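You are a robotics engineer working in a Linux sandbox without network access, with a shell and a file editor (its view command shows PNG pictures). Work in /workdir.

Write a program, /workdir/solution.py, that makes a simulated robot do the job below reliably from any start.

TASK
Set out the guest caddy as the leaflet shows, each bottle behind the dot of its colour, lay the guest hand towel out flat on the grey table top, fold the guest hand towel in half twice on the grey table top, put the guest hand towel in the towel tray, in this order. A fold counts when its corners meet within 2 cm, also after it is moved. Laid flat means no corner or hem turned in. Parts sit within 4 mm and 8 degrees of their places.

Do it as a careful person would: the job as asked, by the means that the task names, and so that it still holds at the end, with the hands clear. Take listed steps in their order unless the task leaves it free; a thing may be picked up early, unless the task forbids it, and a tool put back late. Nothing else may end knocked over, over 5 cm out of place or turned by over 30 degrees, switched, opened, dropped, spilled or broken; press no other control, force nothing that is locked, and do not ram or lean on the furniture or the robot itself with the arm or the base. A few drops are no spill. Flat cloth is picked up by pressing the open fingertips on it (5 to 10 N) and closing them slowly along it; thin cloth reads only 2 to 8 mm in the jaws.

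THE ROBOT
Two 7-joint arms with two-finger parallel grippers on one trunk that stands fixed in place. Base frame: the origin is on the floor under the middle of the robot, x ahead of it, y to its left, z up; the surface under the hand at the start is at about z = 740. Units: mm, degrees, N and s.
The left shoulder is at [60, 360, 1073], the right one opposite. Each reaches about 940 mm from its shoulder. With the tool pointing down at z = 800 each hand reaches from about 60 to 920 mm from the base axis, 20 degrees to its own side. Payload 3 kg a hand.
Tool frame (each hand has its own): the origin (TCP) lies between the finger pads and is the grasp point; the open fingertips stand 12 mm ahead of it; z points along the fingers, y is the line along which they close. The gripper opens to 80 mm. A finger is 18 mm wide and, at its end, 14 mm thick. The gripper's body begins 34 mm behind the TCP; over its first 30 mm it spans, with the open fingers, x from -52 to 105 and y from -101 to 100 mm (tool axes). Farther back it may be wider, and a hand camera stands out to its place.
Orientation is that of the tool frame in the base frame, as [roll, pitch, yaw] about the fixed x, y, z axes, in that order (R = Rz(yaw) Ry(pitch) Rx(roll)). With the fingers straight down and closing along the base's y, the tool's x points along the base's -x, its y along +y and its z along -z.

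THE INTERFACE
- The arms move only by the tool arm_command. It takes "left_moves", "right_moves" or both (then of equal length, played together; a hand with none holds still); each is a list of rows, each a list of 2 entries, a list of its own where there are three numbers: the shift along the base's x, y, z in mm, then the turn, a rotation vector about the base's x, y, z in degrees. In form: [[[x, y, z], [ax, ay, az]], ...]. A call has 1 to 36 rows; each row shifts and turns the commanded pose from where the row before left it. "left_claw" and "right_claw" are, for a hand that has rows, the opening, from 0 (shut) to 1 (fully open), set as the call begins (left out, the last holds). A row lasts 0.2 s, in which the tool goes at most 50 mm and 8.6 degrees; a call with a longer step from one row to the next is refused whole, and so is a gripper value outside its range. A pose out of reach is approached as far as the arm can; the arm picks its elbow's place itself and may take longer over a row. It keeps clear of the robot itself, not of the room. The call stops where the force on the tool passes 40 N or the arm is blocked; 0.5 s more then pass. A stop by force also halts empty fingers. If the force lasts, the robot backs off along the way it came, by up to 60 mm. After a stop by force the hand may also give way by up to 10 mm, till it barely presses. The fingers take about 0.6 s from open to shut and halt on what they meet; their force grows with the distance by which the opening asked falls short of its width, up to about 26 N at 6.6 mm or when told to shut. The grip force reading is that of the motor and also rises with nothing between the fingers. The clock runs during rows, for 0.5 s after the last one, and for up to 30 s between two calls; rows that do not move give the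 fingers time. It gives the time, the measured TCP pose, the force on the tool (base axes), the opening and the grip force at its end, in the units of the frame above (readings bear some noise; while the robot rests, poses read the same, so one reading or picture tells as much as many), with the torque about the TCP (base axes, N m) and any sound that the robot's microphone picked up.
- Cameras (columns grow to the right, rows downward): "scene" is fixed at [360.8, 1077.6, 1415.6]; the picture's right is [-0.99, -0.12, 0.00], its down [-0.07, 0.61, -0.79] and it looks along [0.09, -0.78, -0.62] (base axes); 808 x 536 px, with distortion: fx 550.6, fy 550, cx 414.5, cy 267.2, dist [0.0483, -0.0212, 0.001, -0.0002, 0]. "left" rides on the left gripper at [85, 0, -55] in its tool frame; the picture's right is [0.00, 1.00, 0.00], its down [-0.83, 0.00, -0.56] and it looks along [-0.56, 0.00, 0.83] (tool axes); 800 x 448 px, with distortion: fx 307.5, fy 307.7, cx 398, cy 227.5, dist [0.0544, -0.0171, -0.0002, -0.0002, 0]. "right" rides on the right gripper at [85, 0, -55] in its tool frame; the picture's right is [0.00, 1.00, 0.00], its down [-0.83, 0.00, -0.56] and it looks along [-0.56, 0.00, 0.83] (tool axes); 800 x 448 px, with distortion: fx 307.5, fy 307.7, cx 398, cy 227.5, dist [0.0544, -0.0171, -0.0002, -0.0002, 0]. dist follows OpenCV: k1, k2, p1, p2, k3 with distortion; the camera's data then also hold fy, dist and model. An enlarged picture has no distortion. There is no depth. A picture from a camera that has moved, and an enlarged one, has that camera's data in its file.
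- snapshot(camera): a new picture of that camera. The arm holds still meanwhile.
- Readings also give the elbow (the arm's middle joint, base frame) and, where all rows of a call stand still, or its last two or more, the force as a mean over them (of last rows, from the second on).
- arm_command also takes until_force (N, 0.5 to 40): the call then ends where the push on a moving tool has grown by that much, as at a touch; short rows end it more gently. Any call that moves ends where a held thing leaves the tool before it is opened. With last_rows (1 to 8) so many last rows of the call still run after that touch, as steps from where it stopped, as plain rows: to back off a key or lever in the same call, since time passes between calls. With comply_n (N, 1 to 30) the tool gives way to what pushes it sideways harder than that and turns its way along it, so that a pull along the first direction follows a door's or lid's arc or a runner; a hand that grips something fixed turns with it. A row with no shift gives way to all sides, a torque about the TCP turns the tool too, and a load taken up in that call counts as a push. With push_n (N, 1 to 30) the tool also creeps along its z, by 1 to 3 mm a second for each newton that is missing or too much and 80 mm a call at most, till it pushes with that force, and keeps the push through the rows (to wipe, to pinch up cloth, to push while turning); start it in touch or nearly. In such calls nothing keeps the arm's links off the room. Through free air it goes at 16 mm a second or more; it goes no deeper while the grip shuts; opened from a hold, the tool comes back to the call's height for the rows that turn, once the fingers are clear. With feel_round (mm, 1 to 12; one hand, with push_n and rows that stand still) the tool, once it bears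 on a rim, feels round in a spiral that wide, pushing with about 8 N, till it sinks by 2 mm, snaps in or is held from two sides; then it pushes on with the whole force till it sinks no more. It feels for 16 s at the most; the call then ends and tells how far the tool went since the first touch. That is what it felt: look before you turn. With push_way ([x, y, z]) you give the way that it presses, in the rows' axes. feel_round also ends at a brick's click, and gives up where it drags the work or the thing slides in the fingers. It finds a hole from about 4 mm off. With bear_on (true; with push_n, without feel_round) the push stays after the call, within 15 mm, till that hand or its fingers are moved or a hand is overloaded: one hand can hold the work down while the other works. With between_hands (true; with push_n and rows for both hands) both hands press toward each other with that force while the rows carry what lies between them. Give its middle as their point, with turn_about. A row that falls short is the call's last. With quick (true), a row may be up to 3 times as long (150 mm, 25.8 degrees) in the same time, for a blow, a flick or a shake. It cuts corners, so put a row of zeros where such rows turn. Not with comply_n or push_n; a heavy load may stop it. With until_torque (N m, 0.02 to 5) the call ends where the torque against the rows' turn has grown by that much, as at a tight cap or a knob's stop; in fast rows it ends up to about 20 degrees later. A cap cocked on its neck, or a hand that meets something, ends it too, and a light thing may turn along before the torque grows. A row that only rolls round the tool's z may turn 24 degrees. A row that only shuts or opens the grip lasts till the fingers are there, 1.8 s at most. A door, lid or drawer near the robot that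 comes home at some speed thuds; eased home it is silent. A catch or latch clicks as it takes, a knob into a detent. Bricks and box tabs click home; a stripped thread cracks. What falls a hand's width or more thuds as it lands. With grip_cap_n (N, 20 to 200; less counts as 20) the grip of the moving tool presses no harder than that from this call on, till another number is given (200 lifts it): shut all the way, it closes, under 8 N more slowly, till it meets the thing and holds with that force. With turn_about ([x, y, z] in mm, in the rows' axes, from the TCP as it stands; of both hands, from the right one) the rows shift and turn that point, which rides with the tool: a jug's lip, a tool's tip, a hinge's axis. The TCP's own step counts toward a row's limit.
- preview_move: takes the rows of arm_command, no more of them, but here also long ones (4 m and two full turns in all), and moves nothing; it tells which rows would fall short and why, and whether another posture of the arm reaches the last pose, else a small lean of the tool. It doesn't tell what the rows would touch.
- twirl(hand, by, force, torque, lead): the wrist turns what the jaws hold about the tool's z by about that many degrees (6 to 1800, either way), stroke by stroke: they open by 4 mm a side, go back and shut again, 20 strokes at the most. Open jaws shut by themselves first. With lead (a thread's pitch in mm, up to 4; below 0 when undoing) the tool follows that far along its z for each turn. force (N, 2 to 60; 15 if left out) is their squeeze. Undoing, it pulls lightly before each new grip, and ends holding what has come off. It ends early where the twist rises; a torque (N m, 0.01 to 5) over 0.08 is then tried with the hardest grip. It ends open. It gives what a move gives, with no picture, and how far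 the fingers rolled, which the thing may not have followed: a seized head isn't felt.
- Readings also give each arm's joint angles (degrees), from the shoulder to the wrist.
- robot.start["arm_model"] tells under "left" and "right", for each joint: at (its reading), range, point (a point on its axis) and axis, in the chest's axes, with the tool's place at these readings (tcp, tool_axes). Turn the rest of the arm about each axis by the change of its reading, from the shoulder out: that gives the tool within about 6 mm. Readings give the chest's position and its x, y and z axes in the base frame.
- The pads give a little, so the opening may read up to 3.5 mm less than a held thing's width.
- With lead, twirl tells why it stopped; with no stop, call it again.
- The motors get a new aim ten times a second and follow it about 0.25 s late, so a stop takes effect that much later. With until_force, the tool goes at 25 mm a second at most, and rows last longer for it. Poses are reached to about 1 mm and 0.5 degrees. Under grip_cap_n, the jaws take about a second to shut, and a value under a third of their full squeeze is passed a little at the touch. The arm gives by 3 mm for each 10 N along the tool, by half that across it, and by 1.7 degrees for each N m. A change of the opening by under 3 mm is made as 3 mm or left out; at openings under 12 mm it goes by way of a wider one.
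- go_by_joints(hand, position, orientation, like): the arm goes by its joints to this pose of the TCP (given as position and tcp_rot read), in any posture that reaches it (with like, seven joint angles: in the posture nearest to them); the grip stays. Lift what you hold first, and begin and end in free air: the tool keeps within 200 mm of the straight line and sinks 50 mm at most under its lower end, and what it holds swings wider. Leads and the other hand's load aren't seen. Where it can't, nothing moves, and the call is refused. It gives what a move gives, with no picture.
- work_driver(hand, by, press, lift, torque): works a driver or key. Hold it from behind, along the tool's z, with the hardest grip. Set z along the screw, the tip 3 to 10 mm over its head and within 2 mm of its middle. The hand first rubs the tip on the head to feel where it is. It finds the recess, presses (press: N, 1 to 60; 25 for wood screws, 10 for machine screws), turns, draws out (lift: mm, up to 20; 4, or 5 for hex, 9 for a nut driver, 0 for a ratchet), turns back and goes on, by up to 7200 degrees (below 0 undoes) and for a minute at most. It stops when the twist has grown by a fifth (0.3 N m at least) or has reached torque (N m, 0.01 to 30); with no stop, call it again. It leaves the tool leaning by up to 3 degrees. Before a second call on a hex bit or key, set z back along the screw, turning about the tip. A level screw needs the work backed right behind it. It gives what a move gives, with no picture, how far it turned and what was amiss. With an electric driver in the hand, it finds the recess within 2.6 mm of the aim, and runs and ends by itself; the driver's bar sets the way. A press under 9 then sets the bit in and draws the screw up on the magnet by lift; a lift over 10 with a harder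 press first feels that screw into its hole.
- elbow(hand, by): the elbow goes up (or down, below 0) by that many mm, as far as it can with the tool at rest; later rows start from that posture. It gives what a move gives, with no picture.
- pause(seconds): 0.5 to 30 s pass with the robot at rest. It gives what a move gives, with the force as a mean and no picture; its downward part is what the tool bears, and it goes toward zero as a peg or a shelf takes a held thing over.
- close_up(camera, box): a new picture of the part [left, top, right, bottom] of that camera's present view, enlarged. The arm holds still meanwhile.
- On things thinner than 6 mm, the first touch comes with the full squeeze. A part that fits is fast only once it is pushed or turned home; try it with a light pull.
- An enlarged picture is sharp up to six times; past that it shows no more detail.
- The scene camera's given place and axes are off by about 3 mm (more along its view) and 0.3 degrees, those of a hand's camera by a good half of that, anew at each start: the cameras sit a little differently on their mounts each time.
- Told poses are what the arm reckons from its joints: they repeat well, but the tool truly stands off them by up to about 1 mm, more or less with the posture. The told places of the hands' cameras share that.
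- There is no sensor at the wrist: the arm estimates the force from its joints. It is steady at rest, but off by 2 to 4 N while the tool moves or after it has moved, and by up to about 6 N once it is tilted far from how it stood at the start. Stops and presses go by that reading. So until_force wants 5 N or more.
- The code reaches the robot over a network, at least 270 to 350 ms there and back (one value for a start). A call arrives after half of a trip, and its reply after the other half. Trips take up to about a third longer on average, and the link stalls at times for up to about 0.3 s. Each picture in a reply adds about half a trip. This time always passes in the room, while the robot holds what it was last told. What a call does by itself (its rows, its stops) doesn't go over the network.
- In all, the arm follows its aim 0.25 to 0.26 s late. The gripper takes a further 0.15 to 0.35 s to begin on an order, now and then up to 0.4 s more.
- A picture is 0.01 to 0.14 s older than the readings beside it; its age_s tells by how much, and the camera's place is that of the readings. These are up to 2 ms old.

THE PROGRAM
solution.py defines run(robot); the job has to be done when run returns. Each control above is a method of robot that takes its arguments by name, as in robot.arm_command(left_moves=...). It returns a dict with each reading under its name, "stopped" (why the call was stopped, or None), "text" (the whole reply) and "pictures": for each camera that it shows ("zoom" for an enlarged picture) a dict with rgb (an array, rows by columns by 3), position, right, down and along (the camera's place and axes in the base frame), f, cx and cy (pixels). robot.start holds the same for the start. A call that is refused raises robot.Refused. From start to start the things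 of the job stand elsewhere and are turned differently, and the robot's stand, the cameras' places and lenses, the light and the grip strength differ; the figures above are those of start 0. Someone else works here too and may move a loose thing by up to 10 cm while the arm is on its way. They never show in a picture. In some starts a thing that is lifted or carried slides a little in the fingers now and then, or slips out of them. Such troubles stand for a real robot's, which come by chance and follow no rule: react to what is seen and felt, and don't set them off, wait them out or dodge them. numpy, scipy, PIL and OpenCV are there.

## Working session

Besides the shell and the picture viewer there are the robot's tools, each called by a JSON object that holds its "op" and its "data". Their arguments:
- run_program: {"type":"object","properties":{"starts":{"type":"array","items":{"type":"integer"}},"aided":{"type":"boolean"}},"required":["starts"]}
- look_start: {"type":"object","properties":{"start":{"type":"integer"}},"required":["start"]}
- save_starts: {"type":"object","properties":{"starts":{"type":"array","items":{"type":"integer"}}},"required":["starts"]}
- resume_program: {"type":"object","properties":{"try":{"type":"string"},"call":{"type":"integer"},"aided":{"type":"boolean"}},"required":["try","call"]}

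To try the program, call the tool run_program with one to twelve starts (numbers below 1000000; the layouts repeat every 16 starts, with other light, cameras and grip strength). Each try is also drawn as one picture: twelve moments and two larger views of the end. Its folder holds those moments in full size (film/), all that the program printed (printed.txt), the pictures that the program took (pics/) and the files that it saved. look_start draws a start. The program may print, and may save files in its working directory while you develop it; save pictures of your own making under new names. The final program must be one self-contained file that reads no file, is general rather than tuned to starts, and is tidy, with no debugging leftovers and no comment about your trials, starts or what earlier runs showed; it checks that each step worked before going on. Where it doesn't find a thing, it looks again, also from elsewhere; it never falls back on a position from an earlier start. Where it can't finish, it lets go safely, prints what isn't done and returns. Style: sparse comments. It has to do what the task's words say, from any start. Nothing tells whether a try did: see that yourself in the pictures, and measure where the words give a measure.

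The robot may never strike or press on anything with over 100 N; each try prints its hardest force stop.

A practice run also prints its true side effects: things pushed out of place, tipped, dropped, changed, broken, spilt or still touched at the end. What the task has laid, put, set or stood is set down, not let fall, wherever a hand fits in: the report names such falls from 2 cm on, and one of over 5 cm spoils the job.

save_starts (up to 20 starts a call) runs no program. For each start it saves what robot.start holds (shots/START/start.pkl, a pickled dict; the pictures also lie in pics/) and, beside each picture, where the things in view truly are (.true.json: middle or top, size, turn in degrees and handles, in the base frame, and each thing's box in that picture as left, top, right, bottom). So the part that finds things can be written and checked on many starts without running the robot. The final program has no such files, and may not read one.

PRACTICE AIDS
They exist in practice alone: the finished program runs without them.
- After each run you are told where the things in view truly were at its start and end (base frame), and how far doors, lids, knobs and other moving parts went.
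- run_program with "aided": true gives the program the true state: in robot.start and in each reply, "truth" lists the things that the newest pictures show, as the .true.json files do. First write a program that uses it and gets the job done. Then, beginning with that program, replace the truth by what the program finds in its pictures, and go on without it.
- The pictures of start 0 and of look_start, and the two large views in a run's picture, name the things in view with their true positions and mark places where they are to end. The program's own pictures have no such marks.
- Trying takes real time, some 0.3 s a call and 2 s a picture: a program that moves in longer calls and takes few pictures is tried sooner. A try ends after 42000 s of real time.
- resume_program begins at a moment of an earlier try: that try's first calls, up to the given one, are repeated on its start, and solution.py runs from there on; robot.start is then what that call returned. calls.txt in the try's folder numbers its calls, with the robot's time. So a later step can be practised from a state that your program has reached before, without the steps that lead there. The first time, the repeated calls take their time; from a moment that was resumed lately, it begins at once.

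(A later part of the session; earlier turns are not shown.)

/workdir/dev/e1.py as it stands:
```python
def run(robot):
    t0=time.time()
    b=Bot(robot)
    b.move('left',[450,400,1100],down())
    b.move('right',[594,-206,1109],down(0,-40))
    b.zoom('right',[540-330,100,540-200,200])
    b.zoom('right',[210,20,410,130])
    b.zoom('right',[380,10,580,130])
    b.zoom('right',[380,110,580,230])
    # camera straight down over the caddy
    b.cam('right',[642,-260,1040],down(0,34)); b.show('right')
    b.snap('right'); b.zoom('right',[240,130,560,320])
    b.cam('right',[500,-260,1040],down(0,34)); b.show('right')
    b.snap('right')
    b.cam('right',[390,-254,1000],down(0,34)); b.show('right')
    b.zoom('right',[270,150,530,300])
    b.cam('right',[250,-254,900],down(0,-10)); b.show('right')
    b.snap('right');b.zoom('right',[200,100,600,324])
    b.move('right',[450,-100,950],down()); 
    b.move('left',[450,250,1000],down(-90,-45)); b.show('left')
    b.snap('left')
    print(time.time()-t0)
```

```bash
cd /workdir; sed -n 288,452p src/g_towel.py
```

```text
        return self.near + (60, 70)

    def plain_grip(self, outline, wanted):
        """A pose for pinching a pleat out of the cloth, well inside the outline and near the wanted spot."""
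        blocks, rated = self.bench.blocks(), []
        spots = lattice(*zip(outline.points.min(0), outline.points.max(0)), step=15)
        spots = sorted(spots, key=lambda spot: norm(spot - wanted) - 4 * min(outline.inside(spot), 40))
        tray = Block(self.bench.tray[:3, 3], TABLE + 35, (131, 96), heading(self.bench.tray[:, 0]))
        for rank, spot in enumerate(spots[:60]):
            in_tray = tray.beside(spot) < -40
            for hand, yaw in itertools.product(HANDS, (0, 45, 90, 135)):
                pose = tips_at(spot, TABLE + 6 + 32 * in_tray, easy_yaw(hand, spot, yaw, 180))
                pose = eased({hand: pose}, way(yaw))[hand]
                cost = strain(hand, pose) + 0.3 * norm(pose[4:]) + rank if spot[0] > self.bench.edge + 45 else math.inf
                if cost < math.inf:
                    rated.append((cost + crowding(pose, 60, blocks), {hand: pose}))
            if rated and min(rated, key=cost_of)[0] < rank + 15:
                break
        return next((poses for cost, poses in sorted(rated, key=cost_of)[:6] if cost < math.inf and self.hover(poses)), None)

    # ---- handling

    def hover(self, poses, *later):
        """Brings the hands over these poses, if they can go on from there through the later ones."""
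        for aside in (set(HANDS) - set(poses), HANDS):
            for hand in aside:
                self.bench.park(hand)
            paths = self.arms.routes(eased(raised(poses, 95)), self.bench.headroom())
            if self.arms.can_follow({hand: paths[hand] + [step[hand] for step in (poses, *later)] for hand in poses}):
                return self.arms.follow(paths, gap=80)
        return False

    def pinch(self, poses, pinch):
        arms, near = self.arms, raised(poses, 3 + 2.4 * pinch.layers)
        arms.follow(together(eased(raised(poses, 65)), *[raised(poses, 42)] * 3), gap=pinch.gap)
        arms.follow(together(near), 8, until_force=9)
        if all(arms.pose(hand)[2] < near[hand][2] + 8 for hand in poses):
            arms.follow(together(*[raised(poses, -ARM_GIVE)] * 2), 0.8 + 0.4 * pinch.layers, grip_cap_n=20)
            self.squeeze({hand: inward_of(pose, pinch) for hand, pose in poses.items()}, pinch)
        self.misses = 0 if self.holds(poses) else self.misses + 1
        return not self.misses or self.release(poses, pinch.gap)

    def squeeze(self, inward, pinch):
        """Closes by steps, while the hands follow so that the inner fingers stay where they are."""
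        gaps = (pinch.gap, 0.72 * pinch.gap, 0.46 * pinch.gap, 0)
        for wide, narrow, sink in zip(gaps, gaps[1:], (slope_of(pinch), slope_of(pinch) / 2, 0)):
            shift = (wide - max(narrow, 3 * pinch.taken)) / 4
            self.arms.command({hand: [[(shift * vec(way, -sink)).tolist(), [0, 0, 0]]] * 2 + [STILL]
                               for hand, way in inward.items()}, narrow)
        self.arms.command({hand: [[[0, 0, 5], [0, 0, 0]]] + [STILL] * 2 for hand in inward}, 0)

    def pleat(self, poses):
        """Feels down onto the cloth and pinches it."""
        self.arms.hold(poses, gap=60)
        low = {hand: moved(pose, z=TABLE + 2.5 - carry(frame_of(pose), fingers(60))[:, 2].min()) for hand, pose in poses.items()}
        self.arms.follow(together(low), 5, until_force=6)
        self.arms.hold(poses, 4, push_n=7)
        self.arms.hold(poses, 6, gap=0, push_n=7, grip_cap_n=20)
        return self.holds(poses) or self.release(poses)

    def holds(self, hands):
        return all(1.2 < self.arms.gap(hand) < 27 for hand in hands)

    def held(self, hands):
        return {hand: self.arms.pose(hand) for hand in hands}

    def carry(self, *steps, step=25):
        paths = together(*steps)
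        self.arms.follow(paths, step)
        return not self.arms.now["stopped"] and self.arms.lag(paths) < 25 and self.holds(paths)

    def release(self, hands, gap=50, shift=(0, 0)):
        rows = [STILL] * 3 + [[[*map(float, vec(shift) / 3), 0], [0, 0, 0]]] * (3 if any(shift) else 1)
        self.arms.command(dict.fromkeys(hands, rows), max(gap, *(self.arms.gap(hand) + 8 for hand in hands)))
        poses = self.held(hands)
        self.arms.follow(together(raised(poses, 25), eased(raised(poses, 100))), 20)
        return False

    def diagonal(self, hand):
        onward = unit(vec(LENGTH, 200))
        return trailing([hand], 0, self.near + (15, -100), onward, 440)

    def put_down(self):
        """After a slip, whatever is still held is trailed down toward the robot."""
        hands = [hand for hand in HANDS if self.holds([hand])]
        if hands and self.arms.pose(hands[0])[2] > TABLE + 70:
            hand = hands[0]
            self.bench.park(OTHER[hand])
            self.carry(*[step for step in self.diagonal(hand)[4:] if step[hand][2] < self.arms.pose(hand)[2] + 30])
        self.where = self.near + (180, 0)
        return self.release(hands[:1] or HANDS)

    def draw_taut(self, half):
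        """Parts the hands till the hem between them pulls; gives half their distance."""
        self.arms.follow(together(abreast(HANDS, 190, self.near + (150, 0), 280)), 2, until_force=6)
        return max(half, np.subtract(*[tips_of(self.arms.pose(hand)) for hand in HANDS])[1] / 2 - 2)

    def lay(self, poses, doubled):
        """Lifts the pinched towel till it hangs, and trails it down onto the site.
        If the hands hold it doubled, the free end is laid where they can take it next."""
        lifted = eased(raised(poses, 50))
        half = np.clip(norm(np.subtract(*map(tips_of, poses.values()))) / 2 - 8, 110, 122)
        if not self.carry(lifted, *swing(lifted, abreast(HANDS, half, self.near + (150, 0), 280)), step=35):
            return self.put_down()
        half, spare = self.draw_taut(half), 100 * doubled
        if half > 148:
            origin, length = self.crosswise_site(), WIDTH
            steps = trailing(HANDS, min(half, 170), origin, AHEAD, WIDTH + 25)
        else:
            origin, length = self.near, LENGTH - spare
            steps = trailing(HANDS, half, origin, AHEAD, LENGTH, spare)
            self.hint = [origin + (length - 30, WIDTH / 2 * side) for side in (1, -1)], -2
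        steps = [clear_of(self.bench.blocks(), step) for step in steps]
        if not (self.carry(*swing(self.held(HANDS), steps[0]), step=35) and self.carry(*steps[1:])):
            return self.put_down()
        self.where, self.hem_end = origin + (length / 2, 0), 180.0
        return self.release(HANDS, 32, -36 * AHEAD)

    def shake_out(self, outline):
        """Lets the towel hang from one hand, and trails it down."""
        poses = self.packet and outline.is_rectangle(*SHAPES[2], self.hem_end) and self.take_corner(outline)
        if not poses:
            poses = self.plain_grip(outline, outline.points[np.argmax(outline.points @ (1, self.sideways))])
            if not poses:
                raise GiveUp("the towel is out of reach")
            if not self.pleat(poses):
                return
        (hand, pose), self.packet = *self.held(poses).items(), False
        lifted, steps = [eased({hand: moved(pose, z=z)}) for z in (60, 300)], self.diagonal(hand)
        if not (self.carry(*lifted, *swing(lifted[1], steps[0]), step=35) and self.carry(*steps[1:])):
            return self.put_down()
        self.where = self.near + (180, 0)
        self.release(poses)

    def drag(self, outline, spot, shift):
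        """Draws the cloth near the spot over the table."""
        poses = self.plain_grip(outline, spot)
        if poses and self.pleat(poses):
            lifted = raised(self.held(poses), 12)
            self.carry(lifted, eased({hand: moved(pose, shift) for hand, pose in lifted.items()}), step=15)
            self.release(poses, 70)
        return poses is not None

    def draw_in(self, outline, first, second):
        """Draws a hem that can't be pinched to where both hands have room at it."""
        blocks, ends, shifts = self.bench.blocks(), np.array([first.at, second.at]), lattice((-160, 160), (-160, 160), step=20)
        places, body = ends + shifts[:, None], outline.points[::10] + 0.7 * shifts[:, None]
        room, clear = (np.min([block.beside(points) for block in blocks], (0, 2)) for points in (places, body))
        outside = places - places.clip((max(self.bench.edge + 50, 385), -270), (700, 270))
        cost = (norm(shifts, axis=1) + 3 * norm(outside, axis=2).sum(1) + 4 * (70 - room).clip(0) + 4 * (10 - clear).clip(0)
                + 8 * (self.bench.edge + 15 - body[..., 0].min(1)).clip(0))
        shift = shifts[np.argmin(cost + 1000 * (norm(shifts, axis=1) < 35))]
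        self.hint = ends + shift, -2.5
        return self.drag(outline, ends.mean(0) + 65 * left_of(unit(second.at - first.at)), shift + 30 * unit(shift))

    def draw_aside(self):
        """Draws the towel away from the caddy, and off the parts that it covers."""
        outline, middle = self.look(), self.bench.caddy[:2, 3]
        nearest = outline.points[norm(outline.points - middle, axis=1).argmin()]
        away = unit(unit(outline.middle - nearest) + (0, 1))
        self.drag(outline, nearest + 95 * unit(outline.middle - nearest), 130 * away)

    def spread(self, outline):
        """One round toward a flat towel: it is laid by the likeliest hem."""
        (spots, weight), self.hint = self.hint, ([], 0)
```

```bash
cd /workdir; cat src/b_sight.py; cat dev/g4.py; cat dev/w8.py; cat dev/w7.py
```

```text
# ---------------------------------------------------------------- pictures

# Hue, its tolerance and least saturation, in the plane (log R/G, log B/G) with the table at 0.
COLOURS = {"pink": (15, 20, 0.22), "purple": (62, 22, 0.22), "teal": (180, 20, 0.2), "green": (-137, 20, 0.25),
           "yellow": (-83, 12, 0.45), "wood": (-61, 14, 0.33), "cream": (-72, 36, 0.06)}
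OPPONENT = np.float32([[0.33, 0.34, 0.33], [1, -1, 0], [0, 0.8, -0.8]])
EDGE_HALF = 0.03


class View:
    """A picture, balanced so that the table is grey with brightness 1, and its camera."""

    def __init__(self, picture, tint=np.float32(1), shift=(0, 0, 0)):
        self.camera = rigid(np.column_stack([picture[k] for k in ("right", "down", "along")]), picture["position"])
        self.camera[:3, 3] = carry(self.camera, shift)
        self.focal, self.centre = vec(picture["f"], picture.get("fy", picture["f"])), vec(picture["cx"], picture["cy"])
        self.dist = vec(picture.get("dist", np.zeros(5)))
        rgb = (picture["rgb"].astype(np.float32) + 3) / tint
        soft = cv2.GaussianBlur(rgb, (0, 0), 1.0)
        red, blue = np.log(soft[..., 0] / soft[..., 1]), np.log(soft[..., 2] / soft[..., 1])
        self.hue, self.saturation = np.degrees(np.arctan2(blue, red)), np.hypot(red, blue)
        plain = soft[:290, :, 1][self.saturation[:290] < 0.05]
        level = np.median(plain) if plain.size > 2000 else 170.0
        self.bright = soft[..., 1] / level
        self.image = cv2.GaussianBlur(rgb / level, (0, 0), 0.7) @ OPPONENT.T
        self.open = np.ones(self.hue.shape, np.uint8)
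        self.open[:2] = self.open[-2:] = self.open[:, :2] = self.open[:, -2:] = 0
        self.masks, self.slopes = {}, None

    @property
    def eye(self):
        return self.camera[:3, 3]

    def pixels(self, points):
        local = (points - self.eye) @ self.camera[:3, :3]
        flat = local[..., :2] / np.maximum(local[..., 2:], 1)
        r2 = np.minimum((flat ** 2).sum(-1, keepdims=True), 3)
        bent = flat * (1 + r2 * (self.dist[0] + r2 * self.dist[1]) + 2 * flat @ self.dist[[3, 2], None])
        return (bent + r2 * self.dist[[3, 2]]) * self.focal + self.centre

    def onto(self, pixels, z):
        """Where the rays through these pixels meet the height z."""
        lens = np.array([[self.focal[0], 0, self.centre[0]], [0, self.focal[1], self.centre[1]], [0, 0, 1]])
        flat = cv2.undistortPoints(np.asarray(pixels, float).reshape(-1, 1, 2), lens, self.dist)
        rays = at_height(flat.reshape(-1, 2), 1) @ self.camera[:3, :3].T
        return self.eye[:2] + rays[:, :2] * (z - self.eye[2]) / np.minimum(rays[:, 2:], -0.02)

    def index(self, pixels):
        rows, columns = self.open.shape
        return (np.clip(pixels[..., 1] + 0.5, 0, rows - 1).astype(int),
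                np.clip(pixels[..., 0] + 0.5, 0, columns - 1).astype(int))

    def hide(self, points):
        """Takes what lies behind this convex body out of the view."""
        points = points[(points - self.eye) @ self.camera[:3, 2] > 15]
        if len(points) > 2:
            cv2.fillConvexPoly(self.open, cv2.convexHull(np.int32(self.pixels(points).clip(-4000, 4000))), 0)

    def without(self, bodies):
        view = copy.copy(self)
        view.open = self.open.copy()
        for body in bodies:
            view.hide(body)
        return view

    def mask(self, colour):
        if colour not in self.masks:
            if colour == "table":
                found = (self.saturation < 0.07) & (self.bright > 0.45) & (self.bright < 1.3)
            elif colour == "white":
                found = (self.saturation < 0.2) & (self.bright > 1.13)
            elif colour == "pale":
                ground = cv2.medianBlur(np.uint8(self.bright.clip(0, 1.7) * 150), 151) / 150
                found = (self.bright > 1.04 * ground) & (self.saturation < 0.13)
            elif colour == "ridge":
                size = int(9 * self.focal[0] / max(self.eye[2] - 825, 100)) | 1
                kernel = cv2.getStructuringElement(cv2.MORPH_ELLIPSE, (size + 2, size + 2))
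                found = (cv2.morphologyEx(self.bright, cv2.MORPH_TOPHAT, kernel) > 0.04) & (self.saturation < 0.2)
            else:
                hue, tolerance, least = COLOURS[colour]
                found = (np.abs(wrap(self.hue - hue)) < tolerance) & (self.saturation > least)
                if colour == "cream":
                    found &= (self.saturation < 0.3) & (self.bright > 1)
            self.masks[colour] = found
        return self.masks[colour]

    def shows(self, colour, points):
        where = self.index(self.pixels(points))
        return self.mask(colour)[where] & (self.open[where] > 0)

    def covers(self, points):
        return self.open[self.index(self.pixels(points))].all()

    def edginess(self, pixels, normals):
        """From 0 to 1, how strong an edge lies across each normal."""
        if self.slopes is None:
            dx, dy = (cv2.Sobel(self.image, cv2.CV_32F, i, 1 - i, scale=1 / 8) for i in (1, 0))
            xx, xy, yy = (cv2.blur((a * b).sum(-1), (3, 3)) for a, b in ((dx, dx), (dx, dy), (dy, dy)))
            self.slopes = np.dstack([xx + yy, xx - yy, 2 * xy])
        where = self.index(pixels)
        total, even, odd = np.moveaxis(self.slopes[where], -1, 0)
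        agree = (even * (normals[:, 0] ** 2 - normals[:, 1] ** 2) + odd * 2 * normals.prod(1)) / (total + 1e-9)
        strength = np.sqrt(total)
        return np.where(self.open[where], strength / (strength + EDGE_HALF) * np.maximum(agree, 0) ** 2, 0.15)

    def edge_near(self, pixels, normals, span):
        """Offset along each normal of the best edge within the span, and its strength."""
        steps = np.arange(-span - 1.5, span + 1.6, 0.5)
        grid = (pixels[:, None] + steps[:, None] * normals[:, None]).astype(np.float32)
        along = left_of(normals)[:, None].astype(np.float32)
        profile = sum(cv2.remap(self.image, grid + k * along, None, cv2.INTER_LINEAR, borderMode=cv2.BORDER_REPLICATE)
                      for k in (-1, 0, 1)) / 3
        slope, steps = norm(profile[:, 4:] - profile[:, :-4], axis=2) / 2, steps[2:-2]
        before, here, after = slope[:, :-2], slope[:, 1:-1], slope[:, 2:]
        merit = here * ((here >= before) & (here >= after)) * (1 - 0.5 * (steps[1:-1] / span) ** 2)
        pick = np.arange(len(pixels)), merit.argmax(1)
        fine = (after - before)[pick] / np.maximum((2 * here - before - after)[pick], 1e-6) / 4
        return steps[1:-1][pick[1]] + fine.clip(-0.25, 0.25), merit[pick] / (merit[pick] + EDGE_HALF)


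# ---------------------------------------------------------------- fitting shapes to pictures

def ring(radius, z, half=(0, 0), middle=(0, 0), count=32):
    """A closed level loop: a circle, or a rectangle with corners of that radius."""
    spokes = way((np.arange(count + 1) + 0.5) * 360 / count)
    return at_height(vec(middle) + np.sign(spokes) * half + radius * spokes, z)


def spaced(view, frame, line, spacing=4.0):
    """Evenly spaced points of a line of the shape, with their pixels and normals in the picture."""
    line = np.vstack([np.linspace(a, b, 2 + int(norm(b - a) // 20))[:-1] for a, b in zip(line, line[1:])] + [line[-1:]])
    run = vec(0, np.cumsum(norm(np.diff(view.pixels(carry(frame, line)).clip(-100, 900), axis=0), axis=1)))
    count = int(np.clip(run[-1] / spacing, 2, 120))
    at = (np.arange(count) + 0.5) * run[-1] / count
    points, back, forth = (np.column_stack([np.interp(at + d, run, c) for c in line.T]) for d in (0, -0.7, 0.7))
    pixels, back, forth = (view.pixels(carry(frame, p)) for p in (points, back, forth))
    return points, pixels, left_of(unit(forth - back))


class Shape:
    """How a thing looks: convex bodies give its outline, lines on its top are always seen, bands on its
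    walls from their right. Probes are (colour, points that have it, points that don't); it may have
    others for when it has fallen over."""

    def __init__(self, bodies=(), lines=(), bands=(), probes=(), fallen=None):
        self.bodies, self.lines, self.bands, self.probes, self.fallen = bodies, lines, bands, probes, fallen or probes

    def probes_for(self, rotation):
        return self.probes if stands(rotation) else self.fallen

    def edges(self, view, frame):
        eye = carry(np.linalg.inv(frame), view.eye)
        found = [spaced(view, frame, line) for line in self.lines]
        for band in self.bands:
            points, pixels, normals = spaced(view, frame, band)
            facing = (left_of(unit(np.gradient(points, axis=0))) * unit(eye - points)[:, :2]).sum(1) < -0.12
            found.append((points[facing], pixels[facing], normals[facing]))
        shadows = [np.float32(view.pixels(carry(frame, body))) for body in self.bodies]
        hulls = [cv2.convexHull(shadow, returnPoints=False).ravel() for shadow in shadows]
        for i, (body, hull) in enumerate(zip(self.bodies, hulls)):
            points, pixels, normals = spaced(view, frame, body[np.append(hull, hull[0])])
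            others = [shadows[k][hulls[k]] for k in range(len(hulls)) if k != i]
            outer = np.array([all(cv2.pointPolygonTest(o, tuple(p), True) < -0.1 for o in others) for p in pixels])
            found.append((points[outer], pixels[outer], normals[outer]))
        points, pixels, normals = map(np.vstack, zip(*found))
        seen = view.open[view.index(pixels)] > 0
        return carry(frame, points[seen]), pixels[seen], normals[seen], seen.mean()

    def likeness(self, view, rotation, origins):
        """From 0 to 1, how well the colours agree for the shape at each origin."""
        total, probes = 0, self.probes_for(rotation)
        for colour, inside, outside in probes:
            have, lack = (view.shows(colour, origins[:, None] + p @ rotation.T).mean(1) for p in (inside, outside))
            total = total + have - lack
        return total / len(probes)

    def matches(self, view, frame):
        return float(self.likeness(view, frame[:3, :3], frame[None, :3, 3])[0])


def slide(direction, span):
    return vec(direction, 0, 0, 0), span


def pivot(axis, span):
    return vec(0, 0, 0, axis), span


def on_table(span, angle=0.0):
    return [slide((1, 0, 0), span), slide((0, 1, 0), span)] + [pivot((0, 0, 1), angle)] * bool(angle)


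def fit(shape, frame, views, freedoms, about=None):
    """Moves the frame within its freedoms till the shape's edges lie on those of the pictures.
    Gives the frame and a score from 0 to 1."""
    twists, spans = np.array([f[0] for f in freedoms]), vec([f[1] for f in freedoms])
    about = frame[:3, 3].copy() if about is None else about

    def motion(amounts):
        twist = amounts @ twists
        rotation = turn(*twist[3:])
        return rigid(rotation, about + twist[:3] - rotation @ about)

    score, total = 0.0, np.zeros(len(spans))
    for coarse, span in ((1, 0), (4, 0), (0, 3.0), (0, 2.0), (0, 1.5), (0, 1.5)):
        nudges = [motion(total + 0.1 * e) @ np.linalg.inv(motion(total)) for e in np.eye(len(spans))]
        sights = []
        for view in views:
            points, pixels, normals, _ = shape.edges(view, motion(total) @ frame)
            if len(points) >= 10:
                drift = np.stack([view.pixels(carry(nudge, points)) - pixels for nudge in nudges]) * 10
                sights.append((view, pixels, normals, drift))
        if not sights:
            return frame, 0.0
        across = np.vstack([(drift * normals).sum(-1).T for _, _, normals, drift in sights])
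        if coarse:
            counts = np.maximum(spans / coarse * np.sqrt((across ** 2).mean(0)) / 1.1, 0.6)
            counts = (counts * min(1, (6000 / np.prod(2 * counts + 1)) ** (1 / len(spans)))).round()
            steps = [np.arange(-n, n + 1) * s / coarse / max(n, 1) for n, s in zip(counts, spans)]
            grid = np.stack(np.meshgrid(*steps), -1).reshape(-1, len(spans))
            some = slice(None, None, len(across) // 150 + 1)
            merit = np.hstack([view.edginess(pixels[some] + np.tensordot(grid, drift[:, some], 1), normals[some])
                               for view, pixels, normals, drift in sights]).mean(1)
            total += grid[np.argmax(merit - 0.01 * ((grid / spans) ** 2).sum(1))]
            continue
        offset, strength = np.hstack([view.edge_near(pixels, normals, span) for view, pixels, normals, _ in sights])
        change = np.zeros(len(spans))
        for _ in range(4):
            weight = strength / (1 + ((offset - across @ change) / (0.3 * span)) ** 2)
            stiffness = across.T @ (across * weight[:, None]) + np.diag(1 / spans ** 2)
            change = np.linalg.solve(stiffness, across.T @ (offset * weight) - total / spans ** 2)
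        total += change
        score = np.mean(strength * (np.abs(offset - across @ change) < 1.0))
    return motion(total) @ frame, float(score)


def search(shape, views, spots, z, rotations, freedoms, least=0.3, tries=3):
    """Looks for a shape at these spots of the table; gives (edge score, colour score, frame), best first."""
    origins, guesses = at_height(spots, z), []
    for rotation in rotations:
        colour, inside, _ = shape.probes_for(rotation)[0]
        seeds = origins[:, None] + inside[::len(inside) // 5] @ rotation.T
        near = origins[sum(view.shows(colour, seeds).sum(1) for view in views) > 1]
        likeness = sum(shape.likeness(view, rotation, near) for view in views)
        guesses += [(likeness[i], near[i], rotation) for i in np.argsort(-likeness)[:150] if likeness[i] > least]
    found, tried = [], []
    for _, origin, rotation in sorted(guesses, key=lambda guess: -guess[0]):
        if len(tried) < tries and all(norm(origin - other) > 14 for other in tried):
            tried.append(origin)
            frame, score = fit(shape, rigid(rotation, origin), views, freedoms)
            found.append((score, sum(shape.matches(view, frame) for view in views), frame))
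    return sorted(found, key=lambda f: -f[0] - 0.5 * f[1])


def box(x, y, z):
    return lattice(x, y, z, step=1000)


def sides(*corners):
    return [np.array(pair, float) for pair in zip(corners, corners[1:])]


PADS = Shape(lines=[np.array(line) * (1, side, 1) for side in (1, -1) for line in (
    [(9, 41.5, 9.55), (9, 48, 9.55)], [(9, 49.6, 8), (9, 49.6, -4)], [(7, 48.7, -5.35), (-7, 48.7, -5.35)],
    [(-9, 48, -5.2), (-9, 41.5, -5.2)], [(-9, 40.35, -4), (-9, 40.35, 0)])])
PADS_BIAS = vec(-0.15, -0.6, 0.5)


def table_tint(picture):
    """The colour that the grey table has in this camera."""
    pixels = lattice((8, 790), (8, 296), step=5).astype(int)
    x = View(picture).onto(pixels, TABLE)[:, 0]
    pixels = pixels[np.abs(x - 510) <= max(110, np.percentile(np.abs(x - 510), 15))]
    rgb = cv2.blur(picture["rgb"], (5, 5))[pixels[:, 1], pixels[:, 0]] + 3.0
    chroma = np.log(rgb[:, ::2] / rgb[:, 1:2])
    seeds = chroma[::7]
    support = np.exp(-(norm(seeds[:, None] - chroma, axis=2) / 0.04) ** 2) @ rgb[:, 1] ** 2
    mode = seeds[np.argmax(support * np.exp(-(norm(seeds, axis=1) / 0.3) ** 2))]
    for _ in range(3):
        mode = np.median(chroma[norm(chroma - mode, axis=1) < 0.04], 0)
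    return np.float32(np.exp([mode[0], 0, mode[1]]))


def looking(target, distance, yaw, slant):
    """A pose from which the hand's camera sees the target, well clear of the fingers."""
    pose = vec(0, 0, 0, yaw, (slant - 24) * way(yaw))
    pose[:3] = target - axes(pose) @ (CAMERA_AT + distance * turn(y=-24)[:, 2])
    return pose


class Eyes:
    """The hand cameras; the place of each is set right by the sight of its own finger pads."""

    def __init__(self, arms):
        self.arms, self.tint, self.shift, self.first = arms, {}, {}, {}
        for hand in HANDS:
            picture, tool = arms.robot.start["pictures"][hand], arms.frame(hand)
            self.tint[hand] = table_tint(picture)
            view = View(picture, self.tint[hand])
            seen, score = fit(PADS, tool, [view], [slide(*f) for f in zip(view.camera[:3, :3].T, (7, 7, 12))])
            self.shift[hand] = ((tool - seen)[:3, 3] @ view.camera[:3, :3] + PADS_BIAS) * (score > 0.45)
            self.first[hand] = self.view(hand, picture)

    def view(self, hand, picture):
        view = View(picture, self.tint[hand], self.shift[hand])
        for each in HANDS:
            for finger in np.split(fingers(self.arms.gap(each)), 2):
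                view.hide(carry(self.arms.frame(each), finger))
        view.hide(carry(self.arms.frame(OTHER[hand]), PALM))
        return view

    def look(self, hand):
        return self.view(hand, self.arms.robot.snapshot(camera=hand)["pictures"][hand])


from f5 import *
import time
parts=make_parts(); brush=parts[4]
def see(view,seat):
    about=carry(seat,(0,0,13)); lean=[pivot(a,7) for a in np.eye(3)[:2]]
    f,s0=fit(BRUSH,seat,[view],lean,about)
    R=[]
    for yaw in range(0,360,40):
        g=f@upright((0,0),0,yaw); g,s=fit(BRUSH,g,[view],[pivot(a,3) for a in np.eye(3)[:2]]+[pivot(g[:3,2],20)],about); R.append((s,yaw,g))
    return f,s0,sorted(R,key=lambda r:-r[0])
ims=[]
for s,ns in ((131,(184,194)),(142,(208,219,233,251)),(133,(153,)),(139,(148,162,176,190)),(138,(138,)),(136,(140,)),(143,(236,))):
    for n in ns:
        v,rgb,T=picat('031',s,n); t=T.get('guest toothbrush'); w,F=scene('031',s,n); G,sc=fit(CADDY,F,[w],on_table(7,2.5)); seat=G@rigid(np.eye(3),brush.seat)
        t0=time.time(); f,s0,R=see(v,seat); g=R[0][2]
        print(s,n,'true',t['yaw']+90,t['tilt'],I(carry(np.linalg.inv(F),t['centre'])[:2]-(36.6,-102)),'old',round(s0,2),np.degrees(f[:2,2]).round(1).tolist(),'new',[(round(r[0],2),I(heading(r[2][:,0]))) for r in R[:4]],np.degrees(g[:2,2]).round(1).tolist(),I(carry(g,(0,4,84))[:2]-seat[:2,3]),(G-F)[:2,3].round(1).tolist(),round(time.time()-t0,1))
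        im=rgb.copy(); im=patch(v,rgb,vec(t['centre'])+(0,0,40),100,450); c=v.pixels(vec(t['centre'])+(0,0,40))
        for p in BRUSH.edges(v,g)[1]: cv2.circle(im,tuple(I(225+(p-c)*2.25)),1,(255,0,0),-1)
        ims.append(im)
sheet(ims[:12],4)
def state(T):
    C=tw()[T.order]; X=way(T.hem_end); N=np.array([X,T.sideways*left_of(X)])
    return [I([*(N@(c-C[0])[:2]),c[2]-740]) for c in C[1:]],spreadof(C[:,:2])
_in=Towel.inspect
def inspect(T,o):
    r=_in(T,o); tray=T.in_tray(o.middle)
    if hasattr(T,'order'): log(SPY.n,SPY.t,'INSP','tray' if tray else 'table',r and I(r[2]@r[1]),*state(T),sides(o,T.hem_end),*(['low',I(r[2]@(r[0]+r[1]-T.lowest)),I(T.lowest-tw()[T.order[0],:2])] if r and not tray and T.lowest is not None else []))
    return r
Towel.inspect=inspect
_sq=Towel.square_up
def square_up(T,o):
    r=_sq(T,o); log(SPY.n,SPY.t,'TRAY' if T.in_tray(o.middle) else 'ERR2',r<20,round(r,1) if r<99 else None,*state(T),'redone',T.redone); return r
Towel.square_up=square_up
_ff=Towel.first_fold
def first_fold(T,o):
    C=tw(); i=np.argsort(C[:,0]); B,A=(sorted(j,key=lambda k:-C[k,1]*T.sideways) for j in(i[:2],i[2:])); T.order=[A[0],B[0],B[1],A[1]]
    r=_ff(T,o); C=tw()[T.order]; f=vec(1,T.sideways,1)
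    log(SPY.n,SPY.t,'ERR1',r,I((C[1]-C[0])*f),I((C[2]-C[3])*f),round(T.apart[0],1)); return r
Towel.first_fold=first_fold
_lk=Towel.look
def look(T,layers=1):
    if SPY.t>LIMIT: raise GiveUp('time')
    o=_lk(T,layers); twlog(f'look a{o.area:.2f} {sides(o,T.hem_end)}'); return o
Towel.look=look
_lay=Towel.lay
def lay(T,p,d): log('   lay short' if d else '   lay sure'); return _lay(T,p,d)
Towel.lay=lay
LIMIT=950
_dj=do_job
def do_job(*a):
    try: _dj(*a); log(SPY.n,SPY.t,'DONE',a[1])
    except Exception:
        import traceback; log('CRASH',traceback.format_exc()[-500:]); raise
_run=run
@guarded
def run(robot):
    trace_towel(); trace(Caddy,'set_out',args=False); trace(Caddy,'put_in'); trace(Caddy,'look_over'); trace(Caddy,'still_home'); trace(Caddy,'lower',args=False); trace(Towel,'crosswise_site')
    trace(Caddy,'is_home',lambda s,p,v:f'{tr(p.name)} seat{s.seat(p)[:2,3]}')
    _run(robot)
def state(T):
    C=tw()[T.order]; X=way(T.hem_end); N=np.array([X,T.sideways*left_of(X)])
    return [I([*(N@(c-C[0])[:2]),c[2]-740]) for c in C[1:]],spreadof(C[:,:2])
_in=Towel.inspect
def inspect(T,o):
    r=_in(T,o)
    if hasattr(T,'order'): log(SPY.n,SPY.t,'INSP','tray' if T.in_tray(o.middle) else 'table',r and I(r[2]@r[1]),*state(T),sides(o,T.hem_end),'tug',TUG)
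    return r
Towel.inspect=inspect
_sq=Towel.square_up
def square_up(T,o):
    global TUG
    TUG=rnd.choice([.7,1.1]); r=_sq(T,o); log(SPY.n,SPY.t,'TRAY' if T.in_tray(o.middle) else 'ERR2',r,round(T.apart,1) if T.apart<99 else None,*state(T),'redone',T.redone); return r
Towel.square_up=square_up
_ff=Towel.first_fold
def first_fold(T,o):
    C=tw(); i=np.argsort(C[:,0]); B,A=(sorted(j,key=lambda k:-C[k,1]*T.sideways) for j in(i[:2],i[2:])); T.order=[A[0],B[0],B[1],A[1]]
    r=_ff(T,o); C=tw()[T.order]; f=vec(1,T.sideways,1)
    log(SPY.n,SPY.t,'ERR1',r,I((C[1]-C[0])*f),I((C[2]-C[3])*f)); return r
Towel.first_fold=first_fold
_lk=Towel.look
def look(T,layers=1):
    if SPY.t>LIMIT: raise GiveUp('time')
    o=_lk(T,layers); twlog(f'look a{o.area:.2f} {sides(o,T.hem_end)}'); return o
Towel.look=look
_lay=Towel.lay
def lay(T,p,sure): log('   lay sure' if sure else '   lay short'); return _lay(T,p,sure)
Towel.lay=lay
LIMIT=600
_run=run
@guarded
def run(robot):
    trace_towel()
    b=Bench(robot); b.get_bearings(); loose(b); T=Towel(b)
    try:
        while 1: T.put_away(); log(SPY.n,SPY.t,'DONE'); T.redone=0; T.shunned=[]
    except GiveUp as e: log('GIVEUP',e)
```

```bash
cd /workdir/dev; cat f5.py; cat snap.py; timeout 300 python g4.py; ls -t *.png | head -3; cat /tmp/e1.py | head -12
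```

```text
from snap import *
import pickle
def scene(run,s,n):
    v,rgb,T=picat(run,s,n); t=T.get('guest caddy')
    if not t: return None
    F=upright(t['centre'],TABLE,t['yaw']+90)
    hid=[]
    for p in make_parts():
        u=T.get(NAMES[p.name])
        if u and u['tilt']<12: hid+=p.bodies(upright(u['centre'],u['foot_top_z'][0],u['yaw']+90))
    return v.without(hid),F
def snaps(run,s): return [int(l.split()[0]) for l in open(f'/workdir/runs/{run}_start{s}/calls.txt') if 'snapshot' in l]
if __name__=='__main__':
    for n in (152,157,162,232,237,243,283):
        w,F=scene('031',136,n); out=[]
        for dx,sp in ((0,7),(-2,7),(-6,7),(0,2),(-6,2)):
            G,sc=fit(CADDY,F@upright((dx,0),0),[w],on_table(sp,2.5*sp/7)); out.append(((G[:2,3]-F[:2,3]).round(1).tolist(),round(sc,2)))
        print(n,out)
import sys; sys.path.insert(0,'/workdir/dev')
NAMES={"green bottle":"guest shampoo bottle","yellow bottle":"guest conditioner bottle","pink bottle":"guest lotion bottle","beaker":"guest beaker","toothbrush":"guest toothbrush","soap dish":"guest soap dish","soap":"guest soap"}
from data import *
for f in sorted(glob.glob('/workdir/src/*.py')): exec(compile(open(f).read(),f,'exec'))
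np.set_printoptions(suppress=True,precision=0,linewidth=200)
def I(x): return np.int32(np.round(x)).tolist()
def picat(run,s,n):
    d=f'/workdir/runs/{run}_start{s}'
    snaps=[int(l.split()[0]) for l in open(d+'/calls.txt') if 'snapshot' in l]
    k=[i for i,c in enumerate(snaps) if c<=n][-1]
    f=[f for f in sorted(glob.glob(d+'/pics/*.png')) if not os.path.basename(f).startswith('000')][k]
    h='left' if 'left' in f else 'right'; p=loadpic(f); g=f'{d}/truth_{snaps[k]:03d}.json'
    T={t['name']:t for t in json.load(open(g))} if os.path.exists(g) else {}
    return View(p,table_tint(loadpic(f'{d}/pics/000_{h}.png'))),p['rgb'],T
def sheet(ims,cols,out='/workdir/dev/a.png'):
    ims=list(ims); ims+=[ims[0]*0]*(-len(ims)%cols)
    cv2.imwrite(out,np.vstack([np.hstack(ims[i:i+cols]) for i in range(0,len(ims),cols)])[:,:,::-1])
def patch(v,rgb,xyz,r,size,marks=(),text=''):
    c=v.pixels(vec(xyz)); k=size/2/r; M=np.float32([[k,0,size/2-k*c[0]],[0,k,size/2-k*c[1]]]); im=cv2.warpAffine(rgb,M,(size,size),flags=cv2.INTER_CUBIC)
    for m,col in zip(marks,[(255,0,0),(255,255,0),(0,255,0),(0,255,255),(255,255,255),(0,0,0)]): cv2.circle(im,tuple(I(M@vec(v.pixels(vec(m)),1))),3,col,-1)
    cv2.putText(im,text,(3,14),0,.45,(255,0,0),1); return im
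131 184 true -45.0 0 [3, 3] old 0.41 [0.3, -1.2] new [(0.59, -35), (0.5, -161), (0.45, 5), (0.42, 39)] [0.1, -0.8] [2, 2] [0.3, -1.0] 0.4
131 194 true -46.0 2 [3, 4] old 0.42 [0.1, -0.6] new [(0.62, -36), (0.52, 4), (0.51, 177), (0.51, -161)] [0.1, 0.7] [2, 4] [0.5, -1.1] 0.4
142 208 true 41.0 0 [-2, 3] old 0.42 [0.2, -5.0] new [(0.6, 32), (0.54, -45), (0.52, -151), (0.51, -38)] [0.2, -0.7] [-2, 2] [0.9, -1.4] 0.3
142 219 true 46.0 6 [1, 9] old 0.58 [2.1, 0.9] new [(0.66, 35), (0.59, 0), (0.56, -170), (0.51, -40)] [2.2, 4.9] [0, 9] [0.6, -1.2] 0.4
142 233 true 45.0 8 [3, 11] old 0.45 [3.7, 1.7] new [(0.7, 31), (0.53, -44), (0.52, -3), (0.48, 177)] [3.7, 5.6] [2, 10] [0.8, -0.5] 0.4
142 251 true 75.0 7 [-4, 8] old 0.41 [-0.7, 0.3] new [(0.54, -97), (0.53, -98), (0.51, -130), (0.49, -55)] [-0.9, 0.4] [3, 0] [0.5, -1.1] 0.3
133 153 true 181.0 0 [0, -4] old 0.39 [-0.5, -4.5] new [(0.44, -3), (0.42, -178), (0.41, -178), (0.3, -32)] [-0.7, -4.5] [-1, -2] [2.3, -4.7] 0.4
139 148 true 13.0 5 [5, 8] old 0.39 [3.9, -0.1] new [(0.63, 12), (0.53, 168), (0.49, -6), (0.45, 130)] [4.1, 3.2] [4, 8] [1.3, 1.2] 0.3
139 162 true 15.0 8 [7, 10] old 0.4 [4.9, 2.2] new [(0.63, 11), (0.56, 165), (0.47, -20), (0.46, 129)] [5.9, 5.5] [7, 11] [1.4, 1.1] 0.3
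139 176 true 16.0 8 [5, 11] old 0.45 [4.3, 3.0] new [(0.61, 13), (0.52, 130), (0.49, 168), (0.48, -4)] [4.4, 6.2] [5, 12] [0.7, 1.4] 0.4
139 190 true 12.0 7 [0, 11] old 0.54 [0.9, 2.9] new [(0.54, 179), (0.54, 3), (0.53, -169), (0.47, 39)] [1.1, 6.3] [1, 4] [0.9, 1.0] 0.3
138 138 true 3.0 0 [-1, 3] old 0.49 [-0.5, -0.6] new [(0.48, -164), (0.47, 1), (0.46, -34), (0.39, 178)] [-0.5, 0.6] [0, -3] [2.1, 0.4] 0.4
136 140 true 5.0 1 [-2, 4] old 0.4 [-0.9, -3.3] new [(0.53, 4), (0.51, -98), (0.47, -43), (0.47, -145)] [-0.6, 0.2] [-1, 4] [-2.6, -0.5] 0.3
143 236 true 5.0 1 [1, 4] old 0.51 [0.5, 0.8] new [(0.55, 6), (0.42, -177), (0.41, -152), (0.38, 96)] [0.6, 0.8] [0, 5] [0.8, -0.2] 0.3
a.png
b.png
a2.png
import re
def sub(f,a,b):
    s=open(f).read(); assert s.count(a)==1,(f,a,s.count(a)); open(f,'w').write(s.replace(a,b))
g='/workdir/src/g_towel.py'
sub(g,"TOP_CORNER = Pinch(4, 1, 44, 50, 17.9, 17.5, 20, 40)","TOP_CORNER = Pinch(4, 1, 44, 50, 18.4, 19.6, 20, 40)")
sub(g,'''        along = way(heading(corner.inward) - sense * corner.angle / 2)
        at = corner.at + along * np.clip(pinch.depth / math.tan(math.radians(min(corner.angle, 90))), 0, 16)
        found = []
        for pitch in range(-36, 37, 6):
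            pose = pinching(hand, at, along, sense * left_of(along), pinch, pitch)
            cost = strain(hand, pose) + 0.3 * abs(pitch) if tips_of(pose)[0] > self.bench.edge + 8 else math.inf
            if cost < math.inf and (crowded := crowding(moved(pose, z=2), pinch.gap, blocks)) < 15:
```

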